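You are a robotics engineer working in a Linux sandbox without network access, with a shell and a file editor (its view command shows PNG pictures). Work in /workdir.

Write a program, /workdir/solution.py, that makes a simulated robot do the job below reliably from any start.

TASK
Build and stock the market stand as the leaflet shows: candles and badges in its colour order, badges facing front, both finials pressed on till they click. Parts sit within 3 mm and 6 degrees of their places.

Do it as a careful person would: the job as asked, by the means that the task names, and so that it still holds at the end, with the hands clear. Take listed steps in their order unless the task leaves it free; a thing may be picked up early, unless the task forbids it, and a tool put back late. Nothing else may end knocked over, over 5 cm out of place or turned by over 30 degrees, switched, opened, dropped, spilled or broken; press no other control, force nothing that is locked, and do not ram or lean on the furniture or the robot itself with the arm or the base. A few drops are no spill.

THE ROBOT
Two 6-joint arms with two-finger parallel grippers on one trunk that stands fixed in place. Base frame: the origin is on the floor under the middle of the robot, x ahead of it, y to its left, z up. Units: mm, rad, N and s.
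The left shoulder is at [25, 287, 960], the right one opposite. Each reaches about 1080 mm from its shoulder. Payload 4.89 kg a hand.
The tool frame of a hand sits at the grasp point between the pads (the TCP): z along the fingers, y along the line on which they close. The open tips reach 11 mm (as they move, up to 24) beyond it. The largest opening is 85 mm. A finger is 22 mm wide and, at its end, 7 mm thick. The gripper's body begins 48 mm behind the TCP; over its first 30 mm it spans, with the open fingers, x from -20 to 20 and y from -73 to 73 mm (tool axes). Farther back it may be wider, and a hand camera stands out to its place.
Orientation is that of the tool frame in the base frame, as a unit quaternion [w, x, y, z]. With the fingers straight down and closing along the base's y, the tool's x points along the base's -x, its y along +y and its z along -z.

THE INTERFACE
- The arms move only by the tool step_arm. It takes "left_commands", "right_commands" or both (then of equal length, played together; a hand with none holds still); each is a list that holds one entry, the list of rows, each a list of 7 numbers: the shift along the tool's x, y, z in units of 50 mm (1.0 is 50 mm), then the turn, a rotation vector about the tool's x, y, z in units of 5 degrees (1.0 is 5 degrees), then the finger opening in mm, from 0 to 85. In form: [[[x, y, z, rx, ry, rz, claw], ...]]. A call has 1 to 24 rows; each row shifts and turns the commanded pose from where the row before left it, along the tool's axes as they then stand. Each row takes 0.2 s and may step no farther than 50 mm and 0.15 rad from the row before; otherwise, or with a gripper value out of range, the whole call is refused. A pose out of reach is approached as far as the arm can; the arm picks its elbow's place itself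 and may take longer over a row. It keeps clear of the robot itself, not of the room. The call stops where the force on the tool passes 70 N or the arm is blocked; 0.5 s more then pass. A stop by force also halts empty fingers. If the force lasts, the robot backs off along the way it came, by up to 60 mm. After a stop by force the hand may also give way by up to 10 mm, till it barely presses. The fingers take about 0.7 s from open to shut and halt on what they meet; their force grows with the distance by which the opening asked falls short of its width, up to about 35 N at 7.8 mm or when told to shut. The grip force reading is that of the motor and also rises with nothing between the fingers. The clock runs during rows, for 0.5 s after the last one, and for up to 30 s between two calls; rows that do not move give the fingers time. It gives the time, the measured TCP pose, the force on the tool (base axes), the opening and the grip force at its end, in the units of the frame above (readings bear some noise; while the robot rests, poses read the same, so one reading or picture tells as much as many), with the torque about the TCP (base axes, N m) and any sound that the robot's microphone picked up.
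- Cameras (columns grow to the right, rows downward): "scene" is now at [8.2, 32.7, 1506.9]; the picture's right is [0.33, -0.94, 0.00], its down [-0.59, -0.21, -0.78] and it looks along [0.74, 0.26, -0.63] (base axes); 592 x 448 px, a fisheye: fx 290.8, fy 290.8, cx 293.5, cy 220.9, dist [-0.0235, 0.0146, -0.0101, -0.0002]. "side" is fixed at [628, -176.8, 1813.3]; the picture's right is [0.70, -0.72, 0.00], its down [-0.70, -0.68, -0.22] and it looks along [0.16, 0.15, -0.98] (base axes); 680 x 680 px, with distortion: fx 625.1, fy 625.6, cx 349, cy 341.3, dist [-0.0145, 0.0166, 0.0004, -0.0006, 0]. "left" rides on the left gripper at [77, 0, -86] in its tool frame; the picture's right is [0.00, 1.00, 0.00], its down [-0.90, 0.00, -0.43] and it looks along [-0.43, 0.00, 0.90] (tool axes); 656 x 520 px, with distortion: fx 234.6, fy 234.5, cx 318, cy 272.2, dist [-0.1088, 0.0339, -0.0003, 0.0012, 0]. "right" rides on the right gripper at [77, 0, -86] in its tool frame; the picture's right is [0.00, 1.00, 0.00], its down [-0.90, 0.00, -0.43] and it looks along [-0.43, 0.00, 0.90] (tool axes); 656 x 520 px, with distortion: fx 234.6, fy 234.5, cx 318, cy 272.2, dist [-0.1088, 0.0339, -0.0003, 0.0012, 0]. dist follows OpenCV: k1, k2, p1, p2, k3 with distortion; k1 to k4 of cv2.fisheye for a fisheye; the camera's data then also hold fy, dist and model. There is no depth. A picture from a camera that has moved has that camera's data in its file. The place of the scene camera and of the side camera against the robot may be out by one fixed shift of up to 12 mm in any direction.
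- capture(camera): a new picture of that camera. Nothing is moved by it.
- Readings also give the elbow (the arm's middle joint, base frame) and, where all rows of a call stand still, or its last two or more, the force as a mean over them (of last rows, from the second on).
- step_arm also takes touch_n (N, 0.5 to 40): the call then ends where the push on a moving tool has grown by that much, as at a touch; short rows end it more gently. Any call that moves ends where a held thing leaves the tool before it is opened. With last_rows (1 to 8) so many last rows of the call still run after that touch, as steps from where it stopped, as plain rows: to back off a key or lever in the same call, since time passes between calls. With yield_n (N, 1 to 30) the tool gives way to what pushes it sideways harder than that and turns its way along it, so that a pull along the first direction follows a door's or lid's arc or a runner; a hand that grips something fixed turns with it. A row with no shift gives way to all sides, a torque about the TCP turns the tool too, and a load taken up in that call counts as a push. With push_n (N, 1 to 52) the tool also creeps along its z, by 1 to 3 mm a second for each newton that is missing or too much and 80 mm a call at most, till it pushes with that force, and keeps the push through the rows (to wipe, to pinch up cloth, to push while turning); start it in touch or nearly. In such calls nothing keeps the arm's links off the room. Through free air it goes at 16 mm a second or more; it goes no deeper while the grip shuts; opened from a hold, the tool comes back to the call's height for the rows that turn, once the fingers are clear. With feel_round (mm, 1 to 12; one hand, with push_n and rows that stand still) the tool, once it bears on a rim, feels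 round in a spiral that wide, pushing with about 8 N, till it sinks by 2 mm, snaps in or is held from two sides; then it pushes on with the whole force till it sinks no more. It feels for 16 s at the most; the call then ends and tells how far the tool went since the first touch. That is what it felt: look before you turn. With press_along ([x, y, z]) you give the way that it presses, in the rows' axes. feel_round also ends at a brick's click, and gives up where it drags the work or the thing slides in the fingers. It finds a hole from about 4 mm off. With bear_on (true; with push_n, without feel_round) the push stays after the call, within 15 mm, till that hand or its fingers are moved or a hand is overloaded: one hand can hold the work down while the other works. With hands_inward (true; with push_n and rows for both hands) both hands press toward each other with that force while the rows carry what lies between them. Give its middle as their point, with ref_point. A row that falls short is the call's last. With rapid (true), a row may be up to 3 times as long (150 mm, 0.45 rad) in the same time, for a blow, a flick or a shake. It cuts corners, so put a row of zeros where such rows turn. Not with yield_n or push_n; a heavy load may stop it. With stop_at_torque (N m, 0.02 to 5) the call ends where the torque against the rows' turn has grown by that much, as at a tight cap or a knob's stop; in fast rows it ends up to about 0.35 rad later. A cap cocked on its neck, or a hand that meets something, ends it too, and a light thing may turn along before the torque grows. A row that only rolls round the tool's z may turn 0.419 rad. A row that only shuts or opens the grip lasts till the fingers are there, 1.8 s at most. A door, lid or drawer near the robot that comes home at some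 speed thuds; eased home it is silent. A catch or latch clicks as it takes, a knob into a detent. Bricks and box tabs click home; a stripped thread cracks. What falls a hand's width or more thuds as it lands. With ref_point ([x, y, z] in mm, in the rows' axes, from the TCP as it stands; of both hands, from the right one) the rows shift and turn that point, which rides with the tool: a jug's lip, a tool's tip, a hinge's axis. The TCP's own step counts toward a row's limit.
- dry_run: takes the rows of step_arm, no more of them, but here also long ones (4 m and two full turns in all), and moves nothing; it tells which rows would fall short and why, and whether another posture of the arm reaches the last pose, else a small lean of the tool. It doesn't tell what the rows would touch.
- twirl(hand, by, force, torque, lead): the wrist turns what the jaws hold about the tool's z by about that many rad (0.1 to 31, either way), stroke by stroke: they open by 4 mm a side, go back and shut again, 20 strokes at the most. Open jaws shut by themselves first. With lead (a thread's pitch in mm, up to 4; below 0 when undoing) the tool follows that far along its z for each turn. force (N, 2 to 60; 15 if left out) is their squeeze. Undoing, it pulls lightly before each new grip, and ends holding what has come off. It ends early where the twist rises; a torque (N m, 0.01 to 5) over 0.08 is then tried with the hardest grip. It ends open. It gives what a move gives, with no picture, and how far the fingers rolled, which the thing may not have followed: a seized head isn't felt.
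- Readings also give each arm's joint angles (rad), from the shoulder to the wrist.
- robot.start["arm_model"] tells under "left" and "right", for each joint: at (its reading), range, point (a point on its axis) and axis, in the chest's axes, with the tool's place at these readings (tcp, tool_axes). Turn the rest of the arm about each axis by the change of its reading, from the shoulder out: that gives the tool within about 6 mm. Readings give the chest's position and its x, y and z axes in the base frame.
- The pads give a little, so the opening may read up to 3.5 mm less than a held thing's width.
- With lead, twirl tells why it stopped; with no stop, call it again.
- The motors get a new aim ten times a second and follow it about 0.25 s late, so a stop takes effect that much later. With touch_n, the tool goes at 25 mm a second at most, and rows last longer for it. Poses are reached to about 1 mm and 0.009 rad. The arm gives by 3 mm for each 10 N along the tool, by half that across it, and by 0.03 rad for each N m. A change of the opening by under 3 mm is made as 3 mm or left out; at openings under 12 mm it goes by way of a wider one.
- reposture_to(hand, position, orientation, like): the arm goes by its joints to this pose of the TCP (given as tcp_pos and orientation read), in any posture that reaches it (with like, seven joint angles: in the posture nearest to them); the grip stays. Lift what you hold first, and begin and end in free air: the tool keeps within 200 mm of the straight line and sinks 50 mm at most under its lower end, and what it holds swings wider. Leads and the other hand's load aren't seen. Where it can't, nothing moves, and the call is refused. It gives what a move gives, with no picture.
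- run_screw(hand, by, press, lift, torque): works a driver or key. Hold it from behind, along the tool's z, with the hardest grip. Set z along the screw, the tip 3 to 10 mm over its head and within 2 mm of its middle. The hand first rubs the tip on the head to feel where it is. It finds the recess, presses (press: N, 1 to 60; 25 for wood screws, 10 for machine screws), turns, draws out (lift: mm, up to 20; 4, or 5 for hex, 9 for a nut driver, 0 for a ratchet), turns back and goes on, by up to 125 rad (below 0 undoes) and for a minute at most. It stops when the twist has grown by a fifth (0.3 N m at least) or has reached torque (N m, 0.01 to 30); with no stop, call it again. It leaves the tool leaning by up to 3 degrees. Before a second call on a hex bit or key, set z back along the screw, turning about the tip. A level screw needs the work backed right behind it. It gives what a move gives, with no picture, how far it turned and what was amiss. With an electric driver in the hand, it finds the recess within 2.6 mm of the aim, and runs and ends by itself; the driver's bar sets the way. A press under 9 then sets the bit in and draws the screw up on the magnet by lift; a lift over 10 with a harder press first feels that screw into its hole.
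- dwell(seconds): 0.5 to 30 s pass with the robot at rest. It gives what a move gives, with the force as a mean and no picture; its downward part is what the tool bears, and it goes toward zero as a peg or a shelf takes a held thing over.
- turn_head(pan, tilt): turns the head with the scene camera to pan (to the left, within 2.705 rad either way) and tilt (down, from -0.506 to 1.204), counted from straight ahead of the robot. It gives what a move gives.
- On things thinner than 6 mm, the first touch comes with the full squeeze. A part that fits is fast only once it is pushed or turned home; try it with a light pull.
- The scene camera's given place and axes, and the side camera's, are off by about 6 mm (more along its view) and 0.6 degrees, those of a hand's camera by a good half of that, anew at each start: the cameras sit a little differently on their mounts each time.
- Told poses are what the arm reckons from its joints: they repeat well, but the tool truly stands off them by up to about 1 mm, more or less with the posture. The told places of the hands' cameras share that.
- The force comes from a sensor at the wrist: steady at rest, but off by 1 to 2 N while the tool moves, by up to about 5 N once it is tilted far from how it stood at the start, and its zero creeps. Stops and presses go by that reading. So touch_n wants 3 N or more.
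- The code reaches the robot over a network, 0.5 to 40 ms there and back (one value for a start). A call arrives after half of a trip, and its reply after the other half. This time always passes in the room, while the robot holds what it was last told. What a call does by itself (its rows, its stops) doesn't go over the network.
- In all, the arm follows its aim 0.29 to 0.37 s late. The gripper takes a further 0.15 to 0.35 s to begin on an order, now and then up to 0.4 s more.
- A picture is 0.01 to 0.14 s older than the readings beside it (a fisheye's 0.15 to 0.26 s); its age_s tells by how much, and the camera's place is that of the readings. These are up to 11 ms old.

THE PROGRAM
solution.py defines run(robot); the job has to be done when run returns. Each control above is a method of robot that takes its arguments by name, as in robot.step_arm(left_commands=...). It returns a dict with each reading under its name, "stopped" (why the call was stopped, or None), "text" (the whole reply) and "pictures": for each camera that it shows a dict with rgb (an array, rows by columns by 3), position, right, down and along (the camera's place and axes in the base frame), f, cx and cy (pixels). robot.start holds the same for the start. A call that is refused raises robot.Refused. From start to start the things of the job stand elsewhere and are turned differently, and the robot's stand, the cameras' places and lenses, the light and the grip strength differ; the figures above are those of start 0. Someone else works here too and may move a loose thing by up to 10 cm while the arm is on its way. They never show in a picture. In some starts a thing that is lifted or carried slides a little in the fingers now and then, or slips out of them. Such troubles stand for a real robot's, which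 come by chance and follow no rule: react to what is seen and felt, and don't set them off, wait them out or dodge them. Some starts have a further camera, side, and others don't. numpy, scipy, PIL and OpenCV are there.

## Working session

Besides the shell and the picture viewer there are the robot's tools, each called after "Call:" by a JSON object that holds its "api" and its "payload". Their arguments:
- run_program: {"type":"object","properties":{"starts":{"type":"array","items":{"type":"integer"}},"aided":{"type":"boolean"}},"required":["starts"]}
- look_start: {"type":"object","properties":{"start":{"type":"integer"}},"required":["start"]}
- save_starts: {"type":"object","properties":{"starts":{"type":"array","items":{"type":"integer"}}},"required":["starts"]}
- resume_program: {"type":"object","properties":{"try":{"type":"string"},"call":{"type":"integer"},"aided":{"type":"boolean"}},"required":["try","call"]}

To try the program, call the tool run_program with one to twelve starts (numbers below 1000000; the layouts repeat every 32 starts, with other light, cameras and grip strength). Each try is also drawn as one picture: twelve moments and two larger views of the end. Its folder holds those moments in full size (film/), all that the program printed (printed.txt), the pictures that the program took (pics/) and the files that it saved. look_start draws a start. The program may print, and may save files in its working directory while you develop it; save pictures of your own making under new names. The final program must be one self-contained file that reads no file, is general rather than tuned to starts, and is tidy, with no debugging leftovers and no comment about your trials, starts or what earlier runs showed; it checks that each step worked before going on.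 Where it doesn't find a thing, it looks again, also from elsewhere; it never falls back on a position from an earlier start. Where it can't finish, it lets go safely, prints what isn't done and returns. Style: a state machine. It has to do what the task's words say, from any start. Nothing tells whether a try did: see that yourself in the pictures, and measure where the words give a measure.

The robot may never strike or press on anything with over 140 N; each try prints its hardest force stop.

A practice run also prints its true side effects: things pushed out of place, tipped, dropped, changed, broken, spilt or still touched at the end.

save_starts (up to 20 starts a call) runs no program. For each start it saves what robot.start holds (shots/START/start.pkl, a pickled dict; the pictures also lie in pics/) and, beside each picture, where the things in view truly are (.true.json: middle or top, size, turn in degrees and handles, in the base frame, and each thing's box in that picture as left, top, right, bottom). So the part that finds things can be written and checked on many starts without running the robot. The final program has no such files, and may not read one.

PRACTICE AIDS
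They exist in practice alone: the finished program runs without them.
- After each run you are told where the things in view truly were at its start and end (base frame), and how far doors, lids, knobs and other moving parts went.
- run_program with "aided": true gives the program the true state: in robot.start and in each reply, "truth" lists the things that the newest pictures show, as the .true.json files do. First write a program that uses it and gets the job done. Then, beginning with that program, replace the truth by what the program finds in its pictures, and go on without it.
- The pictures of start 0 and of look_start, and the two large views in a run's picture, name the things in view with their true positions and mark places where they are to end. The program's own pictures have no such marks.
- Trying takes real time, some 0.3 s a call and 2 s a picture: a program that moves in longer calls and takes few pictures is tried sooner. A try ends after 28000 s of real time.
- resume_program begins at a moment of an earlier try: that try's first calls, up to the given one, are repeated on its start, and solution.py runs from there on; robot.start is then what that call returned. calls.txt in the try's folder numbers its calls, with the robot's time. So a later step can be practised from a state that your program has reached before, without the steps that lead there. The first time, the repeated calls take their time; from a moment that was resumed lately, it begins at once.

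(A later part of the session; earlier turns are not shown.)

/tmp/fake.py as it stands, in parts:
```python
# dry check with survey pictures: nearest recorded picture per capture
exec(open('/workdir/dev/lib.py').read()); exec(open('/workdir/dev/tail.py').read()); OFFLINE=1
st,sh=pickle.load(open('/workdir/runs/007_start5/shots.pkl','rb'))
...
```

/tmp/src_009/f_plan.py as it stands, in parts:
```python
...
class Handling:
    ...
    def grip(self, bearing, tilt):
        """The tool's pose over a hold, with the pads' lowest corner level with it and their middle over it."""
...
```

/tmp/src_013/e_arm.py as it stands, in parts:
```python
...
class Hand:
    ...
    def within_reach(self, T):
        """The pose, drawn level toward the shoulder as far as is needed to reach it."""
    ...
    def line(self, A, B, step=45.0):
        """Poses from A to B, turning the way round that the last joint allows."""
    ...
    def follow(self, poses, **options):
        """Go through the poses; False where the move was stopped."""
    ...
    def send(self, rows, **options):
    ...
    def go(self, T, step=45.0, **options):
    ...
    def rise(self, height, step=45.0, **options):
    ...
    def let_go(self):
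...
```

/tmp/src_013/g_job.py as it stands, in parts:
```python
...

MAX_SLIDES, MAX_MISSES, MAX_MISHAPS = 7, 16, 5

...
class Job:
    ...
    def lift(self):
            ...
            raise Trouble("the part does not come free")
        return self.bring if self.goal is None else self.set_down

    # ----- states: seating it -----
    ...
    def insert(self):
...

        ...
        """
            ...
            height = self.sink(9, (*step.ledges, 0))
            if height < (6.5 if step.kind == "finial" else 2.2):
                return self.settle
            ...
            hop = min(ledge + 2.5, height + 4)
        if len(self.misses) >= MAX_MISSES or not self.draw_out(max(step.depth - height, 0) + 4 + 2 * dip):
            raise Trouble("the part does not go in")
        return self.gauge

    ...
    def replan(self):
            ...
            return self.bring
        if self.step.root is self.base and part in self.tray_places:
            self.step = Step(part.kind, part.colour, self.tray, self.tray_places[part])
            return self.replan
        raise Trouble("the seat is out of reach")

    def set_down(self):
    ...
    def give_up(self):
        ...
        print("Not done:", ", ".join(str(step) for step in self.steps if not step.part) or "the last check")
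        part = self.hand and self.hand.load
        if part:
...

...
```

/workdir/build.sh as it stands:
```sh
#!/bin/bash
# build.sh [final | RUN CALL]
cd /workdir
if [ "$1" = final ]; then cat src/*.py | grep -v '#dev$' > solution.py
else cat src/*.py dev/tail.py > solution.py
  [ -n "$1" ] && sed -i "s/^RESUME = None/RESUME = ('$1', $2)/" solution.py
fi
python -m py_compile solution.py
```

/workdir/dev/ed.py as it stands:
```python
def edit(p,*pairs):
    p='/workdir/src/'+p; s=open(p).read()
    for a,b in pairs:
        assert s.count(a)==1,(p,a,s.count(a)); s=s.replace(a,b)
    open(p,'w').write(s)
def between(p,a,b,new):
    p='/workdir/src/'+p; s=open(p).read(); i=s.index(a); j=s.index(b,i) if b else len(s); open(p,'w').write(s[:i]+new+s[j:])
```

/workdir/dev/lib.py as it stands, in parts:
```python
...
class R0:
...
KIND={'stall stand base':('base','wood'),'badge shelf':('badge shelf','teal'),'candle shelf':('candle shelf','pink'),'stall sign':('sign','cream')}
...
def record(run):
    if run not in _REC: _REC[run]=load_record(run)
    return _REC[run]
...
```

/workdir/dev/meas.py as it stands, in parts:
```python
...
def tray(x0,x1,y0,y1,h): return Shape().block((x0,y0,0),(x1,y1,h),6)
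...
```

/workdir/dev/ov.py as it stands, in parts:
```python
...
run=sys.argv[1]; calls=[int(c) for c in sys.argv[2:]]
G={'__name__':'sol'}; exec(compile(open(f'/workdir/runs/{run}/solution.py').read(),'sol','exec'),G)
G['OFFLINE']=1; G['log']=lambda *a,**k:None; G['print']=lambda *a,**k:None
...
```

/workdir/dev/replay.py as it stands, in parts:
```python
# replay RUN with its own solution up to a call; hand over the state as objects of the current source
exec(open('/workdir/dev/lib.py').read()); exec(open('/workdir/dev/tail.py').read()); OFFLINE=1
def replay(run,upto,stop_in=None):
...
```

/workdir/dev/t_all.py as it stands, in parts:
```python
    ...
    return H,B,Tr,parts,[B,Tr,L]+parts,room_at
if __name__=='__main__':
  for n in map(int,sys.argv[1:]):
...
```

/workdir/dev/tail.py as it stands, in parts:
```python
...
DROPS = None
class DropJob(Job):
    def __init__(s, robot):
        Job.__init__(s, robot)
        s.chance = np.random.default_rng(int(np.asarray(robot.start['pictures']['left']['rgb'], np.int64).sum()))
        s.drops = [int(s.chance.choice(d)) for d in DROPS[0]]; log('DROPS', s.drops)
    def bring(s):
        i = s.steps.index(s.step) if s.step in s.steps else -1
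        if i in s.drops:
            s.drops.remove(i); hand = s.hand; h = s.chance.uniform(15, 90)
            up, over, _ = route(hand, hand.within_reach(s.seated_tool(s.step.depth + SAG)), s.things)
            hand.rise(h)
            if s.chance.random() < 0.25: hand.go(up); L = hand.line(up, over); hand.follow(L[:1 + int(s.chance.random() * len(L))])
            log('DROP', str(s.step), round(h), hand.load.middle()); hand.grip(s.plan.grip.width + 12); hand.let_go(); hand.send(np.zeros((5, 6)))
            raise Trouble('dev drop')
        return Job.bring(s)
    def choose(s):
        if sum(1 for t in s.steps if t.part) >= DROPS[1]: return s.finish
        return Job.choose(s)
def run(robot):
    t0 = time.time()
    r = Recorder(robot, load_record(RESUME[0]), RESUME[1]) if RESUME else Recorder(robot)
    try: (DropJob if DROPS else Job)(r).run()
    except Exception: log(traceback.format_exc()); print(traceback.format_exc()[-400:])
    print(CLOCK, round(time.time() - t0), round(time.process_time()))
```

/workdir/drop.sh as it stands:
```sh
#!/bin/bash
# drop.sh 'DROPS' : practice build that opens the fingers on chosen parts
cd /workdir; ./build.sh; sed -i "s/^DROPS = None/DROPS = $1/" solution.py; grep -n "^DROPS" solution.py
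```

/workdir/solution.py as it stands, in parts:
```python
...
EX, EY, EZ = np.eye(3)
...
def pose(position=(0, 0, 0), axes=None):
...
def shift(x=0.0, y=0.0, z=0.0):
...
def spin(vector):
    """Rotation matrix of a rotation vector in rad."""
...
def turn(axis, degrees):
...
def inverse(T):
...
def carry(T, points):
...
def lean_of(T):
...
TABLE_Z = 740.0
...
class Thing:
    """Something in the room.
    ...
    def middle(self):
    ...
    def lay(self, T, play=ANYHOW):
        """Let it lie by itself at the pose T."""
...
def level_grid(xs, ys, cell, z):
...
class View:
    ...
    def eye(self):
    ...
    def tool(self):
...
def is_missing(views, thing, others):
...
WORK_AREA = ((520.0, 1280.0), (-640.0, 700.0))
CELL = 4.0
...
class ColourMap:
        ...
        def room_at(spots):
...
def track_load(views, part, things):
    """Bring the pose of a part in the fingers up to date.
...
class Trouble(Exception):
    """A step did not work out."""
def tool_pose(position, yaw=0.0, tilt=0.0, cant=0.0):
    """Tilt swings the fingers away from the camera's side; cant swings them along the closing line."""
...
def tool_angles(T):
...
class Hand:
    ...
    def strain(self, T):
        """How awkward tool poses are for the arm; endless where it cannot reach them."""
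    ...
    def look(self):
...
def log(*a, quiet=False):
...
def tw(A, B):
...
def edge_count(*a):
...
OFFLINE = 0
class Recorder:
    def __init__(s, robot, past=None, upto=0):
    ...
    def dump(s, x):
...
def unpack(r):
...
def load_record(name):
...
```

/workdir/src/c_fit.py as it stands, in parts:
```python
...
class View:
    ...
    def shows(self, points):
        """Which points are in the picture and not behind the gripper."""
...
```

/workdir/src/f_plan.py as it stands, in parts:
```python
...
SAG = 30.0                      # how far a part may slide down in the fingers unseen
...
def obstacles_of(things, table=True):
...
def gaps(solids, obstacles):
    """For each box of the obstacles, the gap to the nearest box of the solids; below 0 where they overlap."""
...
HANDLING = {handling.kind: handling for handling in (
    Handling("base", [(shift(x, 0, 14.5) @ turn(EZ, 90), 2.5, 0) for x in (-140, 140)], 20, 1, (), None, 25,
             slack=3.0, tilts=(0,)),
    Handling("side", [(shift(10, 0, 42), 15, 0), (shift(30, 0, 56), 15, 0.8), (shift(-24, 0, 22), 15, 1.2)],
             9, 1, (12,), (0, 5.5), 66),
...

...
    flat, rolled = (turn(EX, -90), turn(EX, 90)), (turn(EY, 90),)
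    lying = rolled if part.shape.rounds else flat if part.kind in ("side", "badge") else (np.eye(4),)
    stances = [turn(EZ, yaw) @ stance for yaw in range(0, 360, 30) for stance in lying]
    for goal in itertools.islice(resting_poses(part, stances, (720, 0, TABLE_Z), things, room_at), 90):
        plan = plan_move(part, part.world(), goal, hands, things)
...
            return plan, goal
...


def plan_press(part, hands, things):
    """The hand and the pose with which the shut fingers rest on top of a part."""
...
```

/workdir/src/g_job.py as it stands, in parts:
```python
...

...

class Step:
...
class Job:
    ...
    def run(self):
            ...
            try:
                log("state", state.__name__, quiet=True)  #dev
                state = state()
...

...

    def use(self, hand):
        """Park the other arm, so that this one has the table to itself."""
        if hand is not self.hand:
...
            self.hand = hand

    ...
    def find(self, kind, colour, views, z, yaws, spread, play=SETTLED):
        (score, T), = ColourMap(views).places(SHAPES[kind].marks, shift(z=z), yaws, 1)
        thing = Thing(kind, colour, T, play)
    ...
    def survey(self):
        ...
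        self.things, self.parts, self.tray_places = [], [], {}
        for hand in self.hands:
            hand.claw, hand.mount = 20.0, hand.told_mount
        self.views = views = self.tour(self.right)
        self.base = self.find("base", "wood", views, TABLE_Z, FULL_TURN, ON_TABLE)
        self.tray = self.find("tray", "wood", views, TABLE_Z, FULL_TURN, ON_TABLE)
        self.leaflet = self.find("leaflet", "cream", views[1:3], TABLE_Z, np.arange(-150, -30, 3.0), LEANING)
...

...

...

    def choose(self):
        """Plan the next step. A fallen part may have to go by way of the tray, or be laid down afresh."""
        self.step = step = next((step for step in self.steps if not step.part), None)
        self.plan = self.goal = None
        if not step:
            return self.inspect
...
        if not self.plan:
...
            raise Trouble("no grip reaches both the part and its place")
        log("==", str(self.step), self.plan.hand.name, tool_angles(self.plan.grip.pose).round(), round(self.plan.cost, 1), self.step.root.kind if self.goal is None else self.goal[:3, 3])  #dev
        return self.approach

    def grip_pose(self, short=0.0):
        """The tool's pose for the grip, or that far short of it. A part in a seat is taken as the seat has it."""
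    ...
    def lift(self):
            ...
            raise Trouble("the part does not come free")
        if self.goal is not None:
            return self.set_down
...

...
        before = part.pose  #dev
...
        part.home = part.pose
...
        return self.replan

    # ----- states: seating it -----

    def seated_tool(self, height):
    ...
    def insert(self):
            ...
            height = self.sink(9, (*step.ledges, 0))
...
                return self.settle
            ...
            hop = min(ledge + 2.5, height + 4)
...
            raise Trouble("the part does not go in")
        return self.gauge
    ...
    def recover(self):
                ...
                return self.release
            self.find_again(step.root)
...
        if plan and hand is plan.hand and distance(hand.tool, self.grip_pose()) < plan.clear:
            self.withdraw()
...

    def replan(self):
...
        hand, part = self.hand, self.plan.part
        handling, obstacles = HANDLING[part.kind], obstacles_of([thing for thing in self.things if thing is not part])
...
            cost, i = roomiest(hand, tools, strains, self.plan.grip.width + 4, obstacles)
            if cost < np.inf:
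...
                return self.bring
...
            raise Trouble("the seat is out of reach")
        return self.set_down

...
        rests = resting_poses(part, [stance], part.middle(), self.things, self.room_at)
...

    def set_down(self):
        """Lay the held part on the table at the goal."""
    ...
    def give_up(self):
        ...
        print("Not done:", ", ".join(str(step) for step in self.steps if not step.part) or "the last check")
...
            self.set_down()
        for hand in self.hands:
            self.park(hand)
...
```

```bash
cd /workdir && python - <<'EOF'
exec(open('dev/ed.py').read())
between('g_job.py','    def choose(self):','    def grip_pose','''    def stopovers(self, part):
        """Steps that put a part into one of the tray's free places for its kind, either way round."""
        return [Step(part.kind, part.colour, self.tray, place @ turn(EZ, yaw))
                for other, place in self.tray_places.items() if other.kind == part.kind and other.parent is not self.tray
                for yaw in ((0, 180) if part.kind in ("side", "badge") else (0,))]

    def best_plan(self, parts, steps):
        """The cheapest plan that brings one of the parts to the seat of one of the steps, with that step."""
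        plans = [(plan_move(part, part.world(), step.seat(), self.hands, self.things), step)
                 for part in parts for step in steps]
        return min(((plan, step) for plan, step in plans if plan), key=lambda one: one[0].cost, default=(None, self.step))

    def choose(self):
        """Plan the next step. A fallen part may have to go by way of the tray, or be laid down afresh."""
        self.step = step = next((step for step in self.steps if not step.part), None)
        self.plan = self.goal = None
        if not step:
            return self.inspect
        self.plan, _ = self.best_plan(self.parts_for(step), [step])
        part = next((part for part in self.parts_for(step) if not part.parent), None)
        if part and not self.plan:
            stopovers = [other for other in self.stopovers(part)
                         if plan_move(part, other.seat(), step.seat(), self.hands, self.things)]
            self.plan, self.step = self.best_plan([part], stopovers)
        if part and not self.plan:
            goals = [step.seat()] + [other.seat() for other in stopovers]
            self.plan, self.goal = plan_turn_over(part, goals, self.hands, self.things, self.room_at)
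        if not self.plan:
            self.lost = part
            raise Trouble("no grip reaches both the part and its place")
        log("==", str(self.step), self.plan.hand.name, tool_angles(self.plan.grip.pose).round(), round(self.plan.cost, 1), self.step.root.kind if self.goal is None else self.goal[:3, 3])  #dev
        return self.approach

''')
edit('g_job.py',
 ('''        return self.bring if self.goal is None else self.set_down
''','''        if self.goal is not None:
            return self.set_down
        return self.bring if self.plan.grip in HANDLING[self.plan.part.kind].grips else self.show

    def show(self):
        """Hold the part up before the other hand's camera, which sees from the side how it lies in the fingers."""
        hand, other, part = self.hand, self.other_hand(self.hand), self.plan.part
        self.travel(hand, tool_pose((560, 20 * hand.sign, 1060)))
        views = [hand.look()]
        other.claw = 20.0
        self.travel(other, tool_pose((575, 140 * other.sign, 1055), 0, 0, -35 * other.sign))
        views.append(other.look())
        self.park(other)
        before = part.pose  #dev
        if is_missing(views, part, self.things):
            track_load(views, part, self.things)
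        track_load(views, part, self.things)
        part.home = part.pose
        log("show", tw(before, part.pose), [edge_count([view], [part], self.things) for view in views], views[1].wobble[:3])  #dev
        return self.replan
'''.replace('''        if is_missing(views, part, self.things):
            track_load(views, part, self.things)
''','')),
 ('''    def use(self, hand):
        """Park the other arm, so that this one has the table to itself."""
        if hand is not self.hand:
            self.park(self.right if hand is self.left else self.left)
''','''    def other_hand(self, hand):
        return self.right if hand is self.left else self.left

    def use(self, hand):
        """Park the other arm, so that this one has the table to itself."""
        if hand is not self.hand:
            self.park(self.other_hand(hand))
'''),
 ('''            if height < (6.5 if step.kind == "finial" else 2.2):''','''            if height < (6.5 if step.kind == "finial" else min(step.ledges) / 4):'''),
 ('''        if len(self.misses) >= MAX_MISSES or not self.draw_out(max(step.depth - height, 0) + 4 + 2 * dip):
''','''        if len(self.misses) >= 8 + 4 * self.mishaps or not self.draw_out(max(step.depth - height, 0) + 4 + 2 * dip):
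'''),
 ('MAX_SLIDES, MAX_MISSES, MAX_MISHAPS = 7, 16, 5','MAX_SLIDES, MAX_MISHAPS = 7, 6'),
 ('''            self.find_again(step.root)
            return self.replan
''','''            self.find_again(step.root)
            return self.show
'''),
 ('''        if self.step.root is self.base and part in self.tray_places:
            self.step = Step(part.kind, part.colour, self.tray, self.tray_places[part])
            return self.replan
        raise Trouble("the seat is out of reach")
''','''        raise Trouble("the seat is out of reach")
'''))
between('g_job.py','    def replan(self):','    def set_down','''    def replan(self):
        """Go on with the held part. Where its seat has got out of reach, put it into the tray or onto the table."""
        hand, part = self.hand, self.plan.part
        handling, obstacles = HANDLING[part.kind], obstacles_of([thing for thing in self.things if thing is not part])
        for step in [self.step] + self.stopovers(part):
            tools, strains = handling.strains(hand, step.seat(), inverse(part.pose))
            cost, i = roomiest(hand, tools, strains, self.plan.grip.width + 4, obstacles)
            if cost < np.inf:
                self.step, self.plan.seat_turn = step, handling.turns[i]
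                return self.bring
        if not self.find_resting_place():
            raise Trouble("the seat is out of reach")
        return self.set_down

    def find_resting_place(self):
        """Make a free place on the table the goal for the held part, if the hand reaches one."""
        hand, part = self.hand, self.hand.load
        stance = pose(axes=spin(np.cross(hand.tool[:3, 2], -EZ)) @ part.world()[:3, :3])
        rests = resting_poses(part, [stance], part.middle(), self.things, self.room_at)
        self.goal = next((T for T in rests if hand.strain(T @ inverse(part.pose)) < np.inf), None)
        self.plan.seat_turn = np.eye(4)
        return self.goal is not None

''')
between('g_job.py','        part = self.hand and self.hand.load','        for hand in self.hands:\n            self.park(hand)\n\n\ndef run','''        if self.hand and self.hand.load and self.find_resting_place():
            self.set_down()
''')
between('f_plan.py','def plan_turn_over','def plan_press','''def plan_turn_over(part, seats, hands, things, room_at):
    """A plan and a goal for laying a fallen part down afresh, so that it can be taken to one of the seats."""
    flat, rolled = (turn(EX, -90), turn(EX, 90)), (turn(EY, 90),)
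    lying = rolled if part.shape.rounds else flat if part.kind in ("side", "badge") else (np.eye(4),)
    stances = [turn(EZ, yaw) @ stance for yaw in range(0, 360, 30) for stance in lying]
    for goal in itertools.islice(resting_poses(part, stances, (720, 0, TABLE_Z), things, room_at), 90):
        plan = plan_move(part, part.world(), goal, hands, things)
        if plan and any(plan_move(part, goal, seat, hands, things) for seat in seats):
            return plan, goal
    return None, None


''')
EOF
cat > dev/t_cover.py <<'EOF'
# planning coverage for fallen parts: t_cover.py RUN KIND N
exec(open('/workdir/dev/lib.py').read()); OFFLINE=0; log=lambda *a,**k:None
import copyreg
def world(run,index):
    """a Job of the current source in the state of RUN just before step index"""
    key=f'/tmp/w_{run}.pkl'
    if not os.path.exists(key):
        G={'__name__':'sol'}; exec(compile(open(f'/workdir/runs/{run}/solution.py').read(),'sol','exec'),G)
        G['OFFLINE']=1; G['log']=lambda *a,**k:None; G['print']=lambda *a,**k:None
        J=G['Job']; job=J(G['Recorder'](None,G['load_record'](run)))
        def stop(s): raise SystemError
        J.choose=stop
        try: job.run()
        except SystemError: pass
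        g=level_grid(*WORK_AREA,CELL,TABLE_Z); T=job.things
        b0=G['ColourMap'](job.views,job.things); 
        pickle.dump(([(t.kind,t.colour,t.pose,T.index(t.parent) if t.parent else None,job.tray_places.get(t)) for t in T],job.room_at(g)),open(key,'wb'))
    ts,room=pickle.load(open(key,'rb')); r=R0(load_record(run)[0] if 0 else unpack(pickle.load(open(f'/workdir/runs/{run}/record.pkl','rb')))); r.Refused=KeyError
    J=Job(r); J.things=[Thing(k,c,T) for k,c,T,_,_ in ts]; J.tray_places={}
    for t,(_,_,T,p,tp) in zip(J.things,ts):
        if p is not None: t.parent=J.things[p]; t.home=T
        if tp is not None: J.tray_places[t]=tp
    J.base,J.tray,J.leaflet=J.things[:3]; J.parts=J.things[3:]
    J.room_at=lambda s: room[tuple(np.moveaxis(np.clip(np.round((np.asarray(s)[...,:2]-(WORK_AREA[0][0],WORK_AREA[1][0]))/CELL).astype(int),0,np.array(room.shape)-1),-1,0))]
    J.steps=leaflet_steps(J.base,'blue orange purple green'.split(),'yellow purple green red'.split())
    for s in J.steps[:index]:
        s.part=J.parts_for(s)[0]; s.part.seat(s.seat(),s.carrier())
    return J
IDX={'side':(0,1),'badge':(4,5,6,7),'candle':(8,9,10,11),'post':(12,13),'finial':(15,16)}
def fallen(J,rng):
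    step=next(s for s in J.steps if not s.part); part=J.parts_for(step)[0]; m=part.middle()
    obs=obstacles_of([t for t in J.things if t is not part],table=False)
    while True:
        st=turn(EY,90) if part.shape.rounds else turn(EX,rng.choice([-90,90]))
        st=turn(EZ,rng.uniform(0,360))@st; c=carry(st,part.shape.corners); xy=m[:2]+rng.normal(0,60,2)
        for z in (740,756):
            T=pose((*xy,z)-np.r_[carry(st,part.shape.middle)[:2],c[:,2].min()])@st
            ontray=(np.abs(carry(inverse(J.tray.pose),(*xy,z))[:2])<(115,140)).all()
            if xy[0]>600 and gaps([(shift(z=.1)@T,part.shape.boxes)],obs).min()>0 and ontray==(z>750):
                part.lay(T); return part
if __name__=='__main__':
    rng=np.random.default_rng(1)
    for kind in sys.argv[2].split(','):
        out=[]
        for run in sys.argv[1].split(','):
            for _ in range(int(sys.argv[3])):
                J=world('013_start'+run,int(rng.choice(IDX[kind]))); part=fallen(J,rng); t=time.time(); T=part.world()
                face='' if part.shape.rounds else 'U' if T[2,1]<0 else 'D'
                try:
                    J.choose(); p=J.plan; how='turn' if J.goal is not None else J.step.root.kind
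                    a=T@p.pick_turn@p.grip.pose; b=(J.goal if J.goal is not None else J.step.seat())@p.seat_turn@p.grip.pose
                    how+=f"({p.grip.width},{180-lean_of(a):.0f}>{180-lean_of(b):.0f},c{p.cost:.0f})"
                except Trouble: how=f'NONE{part.middle().round()}'
                out.append(f"{face}{how}{time.time()-t:.0f}s")
        print(kind,' '.join(out),flush=True)
EOF
./build.sh; timeout 550 python dev/t_cover.py 132,135,139,141 finial,candle,post 4 & timeout 550 python dev/t_cover.py 132,135,139,141 badge,side 3; wait
```

```text
badge Dtray(36,40>50,c7)0s Uturn(26,24>24,c6)1s Uturn(26,56>56,c8)1s Ubase(26,40>50,c9)0s Ubase(26,48>42,c6)0s Dtray(36,40>50,c6)0s Dtray(36,40>50,c6)0s Dtray(36,40>50,c6)1s Dturn(36,0>0,c6)0s Dturn(36,0>0,c8)1s DNONE[ 724. -281.  759.]6s Dtray(36,40>50,c6)0s
side Dbase(9,90>16,c0)0s Dbase(9,90>16,c0)0s Dturn(60,24>24,c3)0s Ubase(9,90>8,c0)0s Ubase(9,90>8,c0)0s Dturn(60,40>40,c5)1s Uturn(60,16>16,c2)1s Ubase(9,90>8,c0)0s Dbase(9,90>8,c0)0s Dturn(60,8>8,c4)0s Dbase(9,90>8,c0)0s Ubase(60,32>58,c5)0sTraceback (most recent call last):
  File "/workdir/dev/t_cover.py", line 47, in <module>
    J=world('013_start'+run,int(rng.choice(IDX[kind]))); part=fallen(J,rng); t=time.time(); T=part.world()
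  File "/workdir/dev/t_cover.py", line 18, in world
    ts,room=pickle.load(open(key,'rb')); r=R0(load_record(run)[0] if 0 else unpack(pickle.load(open(f'/workdir/runs/{run}/record.pkl','rb')))); r.Refused=KeyError
            ~~~~~~~~~~~^^^^^^^^^^^^^^^^
_pickle.UnpicklingError: pickle data was truncated
```

```bash
cd /workdir && sed -i "s/IDX={'side':(0,1),'badge':(4,5,6,7),'candle':(8,9,10,11),'post':(12,13),'finial':(15,16)}/IDX={'side':(1,),'badge':(4,5,6,7),'candle':(8,9,10,11),'post':(13,),'finial':(16,)}/" dev/t_cover.py; timeout 550 python dev/t_cover.py 132,135,139,141 finial,side 5 > /tmp/c1.txt & timeout 550 python dev/t_cover.py 132,135,139,141 candle,post 5 > /tmp/c2.txt; wait; cat /tmp/c1.txt /tmp/c2.txt
```

```text
finial turn(19.5,25>55,c7)1s base(20,42>50,c4)0s base(20,32>58,c3)0s base(20,16>74,c9)0s turn(20,17>8,c4)1s base(20,40>50,c3)0s base(20,40>50,c2)0s base(20,40>50,c3)0s base(20,40>50,c2)0s base(20,40>50,c2)0s base(20,40>50,c2)0s base(20,24>66,c5)0s base(20,40>50,c2)0s base(20,42>50,c5)0s base(20,28>66,c8)0s base(20,28>66,c10)0s base(20,40>50,c2)0s base(20,16>74,c8)0s base(20,32>58,c3)0s base(20,40>50,c2)0s
side DNONE[ 952. -500.  744.]2s Dturn(60,16>16,c3)0s Dturn(60,8>8,c2)0s Uturn(60,16>16,c2)1s Dbase(60,40>50,c6)0s UNONE[ 849. -372.  760.]2s Dbase(60,40>50,c3)0s Utray(60,24>66,c9)0s Dbase(26,40>50,c3)0s Dtray(60,16>74,c7)0s Dbase(60,40>50,c3)0s Dturn(60,16>16,c3)1s Uturn(60,0>0,c2)1s Uturn(60,16>16,c3)1s Uturn(60,8>8,c2)1s Ubase(60,40>50,c3)0s Ubase(60,32>58,c5)0s Dbase(60,40>50,c3)0s Dtray(60,16>74,c9)0s Ubase(60,40>50,c2)0s
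candle base(22,32>58,c4)0s base(22,35>58,c5)0s base(22,48>42,c2)0s base(22,32>58,c3)0s base(22,16>74,c6)0s base(22,40>50,c2)0s base(22,48>42,c2)0s base(22,16>74,c10)0s base(22,48>42,c2)0s turn(22,35>32,c5)2s tray(22,35>58,c5)1s base(22,32>58,c3)0s base(22,48>42,c2)0s base(22,48>42,c2)0s base(22,32>58,c3)0s base(22,28>66,c6)0s base(22,16>74,c7)0s base(22,48>42,c2)0s base(22,40>50,c2)0s base(22,40>50,c2)0s
post base(14,16>74,c8)0s NONE[1036. -280.  747.]4s base(14,40>50,c2)0s base(14,40>50,c2)0s base(14,40>50,c3)0s base(14,32>58,c4)0s turn(14,8>8,c3)2s base(14,40>50,c3)0s base(14,40>50,c3)0s base(14,40>50,c3)0s base(14,40>50,c2)0s turn(14,16>16,c3)1s base(14,40>50,c2)0s base(14,40>50,c2)0s base(14,8>82,c12)0s base(14,0>90,c15)0s base(14,40>50,c2)0s base(14,40>50,c2)0s base(14,42>50,c2)0s base(14,40>50,c2)0s
```

```bash
cd /workdir && python - <<'EOF'
s=open('dev/tail.py').read()
i=s.index('class DropJob'); j=s.index('def run(robot)')
s=s[:i]+'''class DropJob(Job):
    def __init__(s, robot):
        Job.__init__(s, robot)
        s.chance = np.random.default_rng(int(np.asarray(robot.start['pictures']['left']['rgb'], np.int64).sum()))
        s.drops = [int(s.chance.choice(d)) for d in DROPS[0]]; s.shows = [int(s.chance.choice(d)) for d in DROPS[2]]; log('DROPS', s.drops, s.shows); s.all = None
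    def bring(s):
        s.all = s.all or list(s.steps)
        i = s.all.index(s.step) if s.step in s.all else -1
        if i in s.drops:
            s.drops.remove(i); hand = s.hand
            up, over, _ = route(hand, hand.within_reach(s.seated_tool(s.step.depth + SAG)), s.things)
            h = s.chance.uniform(0.3, 1) * (up[2, 3] - hand.tool[2, 3])
            if s.chance.random() < 0.25: hand.go(up); L = hand.line(up, over); hand.follow(L[:1 + int(s.chance.random() * len(L) * .5)])
            else: hand.rise(h)
            log('DROP', str(s.step), round(h), hand.load.middle()); hand.grip(s.plan.grip.width + 5); hand.let_go(); hand.send(np.zeros((5, 6)))
            raise Trouble('dev drop')
        if i in s.shows:
            s.shows.remove(i); return s.show
        return Job.bring(s)
    def give_up(s):
        step = next((t for t in s.steps if not t.part), None)
        if not step or step.kind not in ('badge', 'candle', 'finial'): return Job.give_up(s)
        log('SKIP', str(step)); print('SKIP', step); s.steps.remove(step); s.mishaps = 0
        if s.hand.load and s.find_resting_place(): s.set_down()
        if s.hand.load: return None
        s.lost = None
        return s.choose
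    def choose(s):
        if sum(1 for t in s.steps if t.part) >= DROPS[1]: return s.finish
        return Job.choose(s)
'''+s[j:]
open('dev/tail.py','w').write(s)
EOF
./build.sh && python /tmp/fake.py 2>&1 | tail -2 | cut -c1-100; ./drop.sh '([[4,5],[6,7],[8,9],[10,11],[12,13],[15,16]], 99, [[0,1,2,3,14],[4,5,6,7,8,9,12]])'; cp -r src /tmp/src_014
```

```text
[0 0s p0] inspect [(1.0, 1), (1.0, 1), (1.0, 1), (1.0, 1), (1.0, 1), (1.0, 1), (1.0, 1), (1.0, 1), (
The stand is built and stocked.
2255:DROPS = ([[4,5],[6,7],[8,9],[10,11],[12,13],[15,16]], 99, [[0,1,2,3,14],[4,5,6,7,8,9,12]])
```

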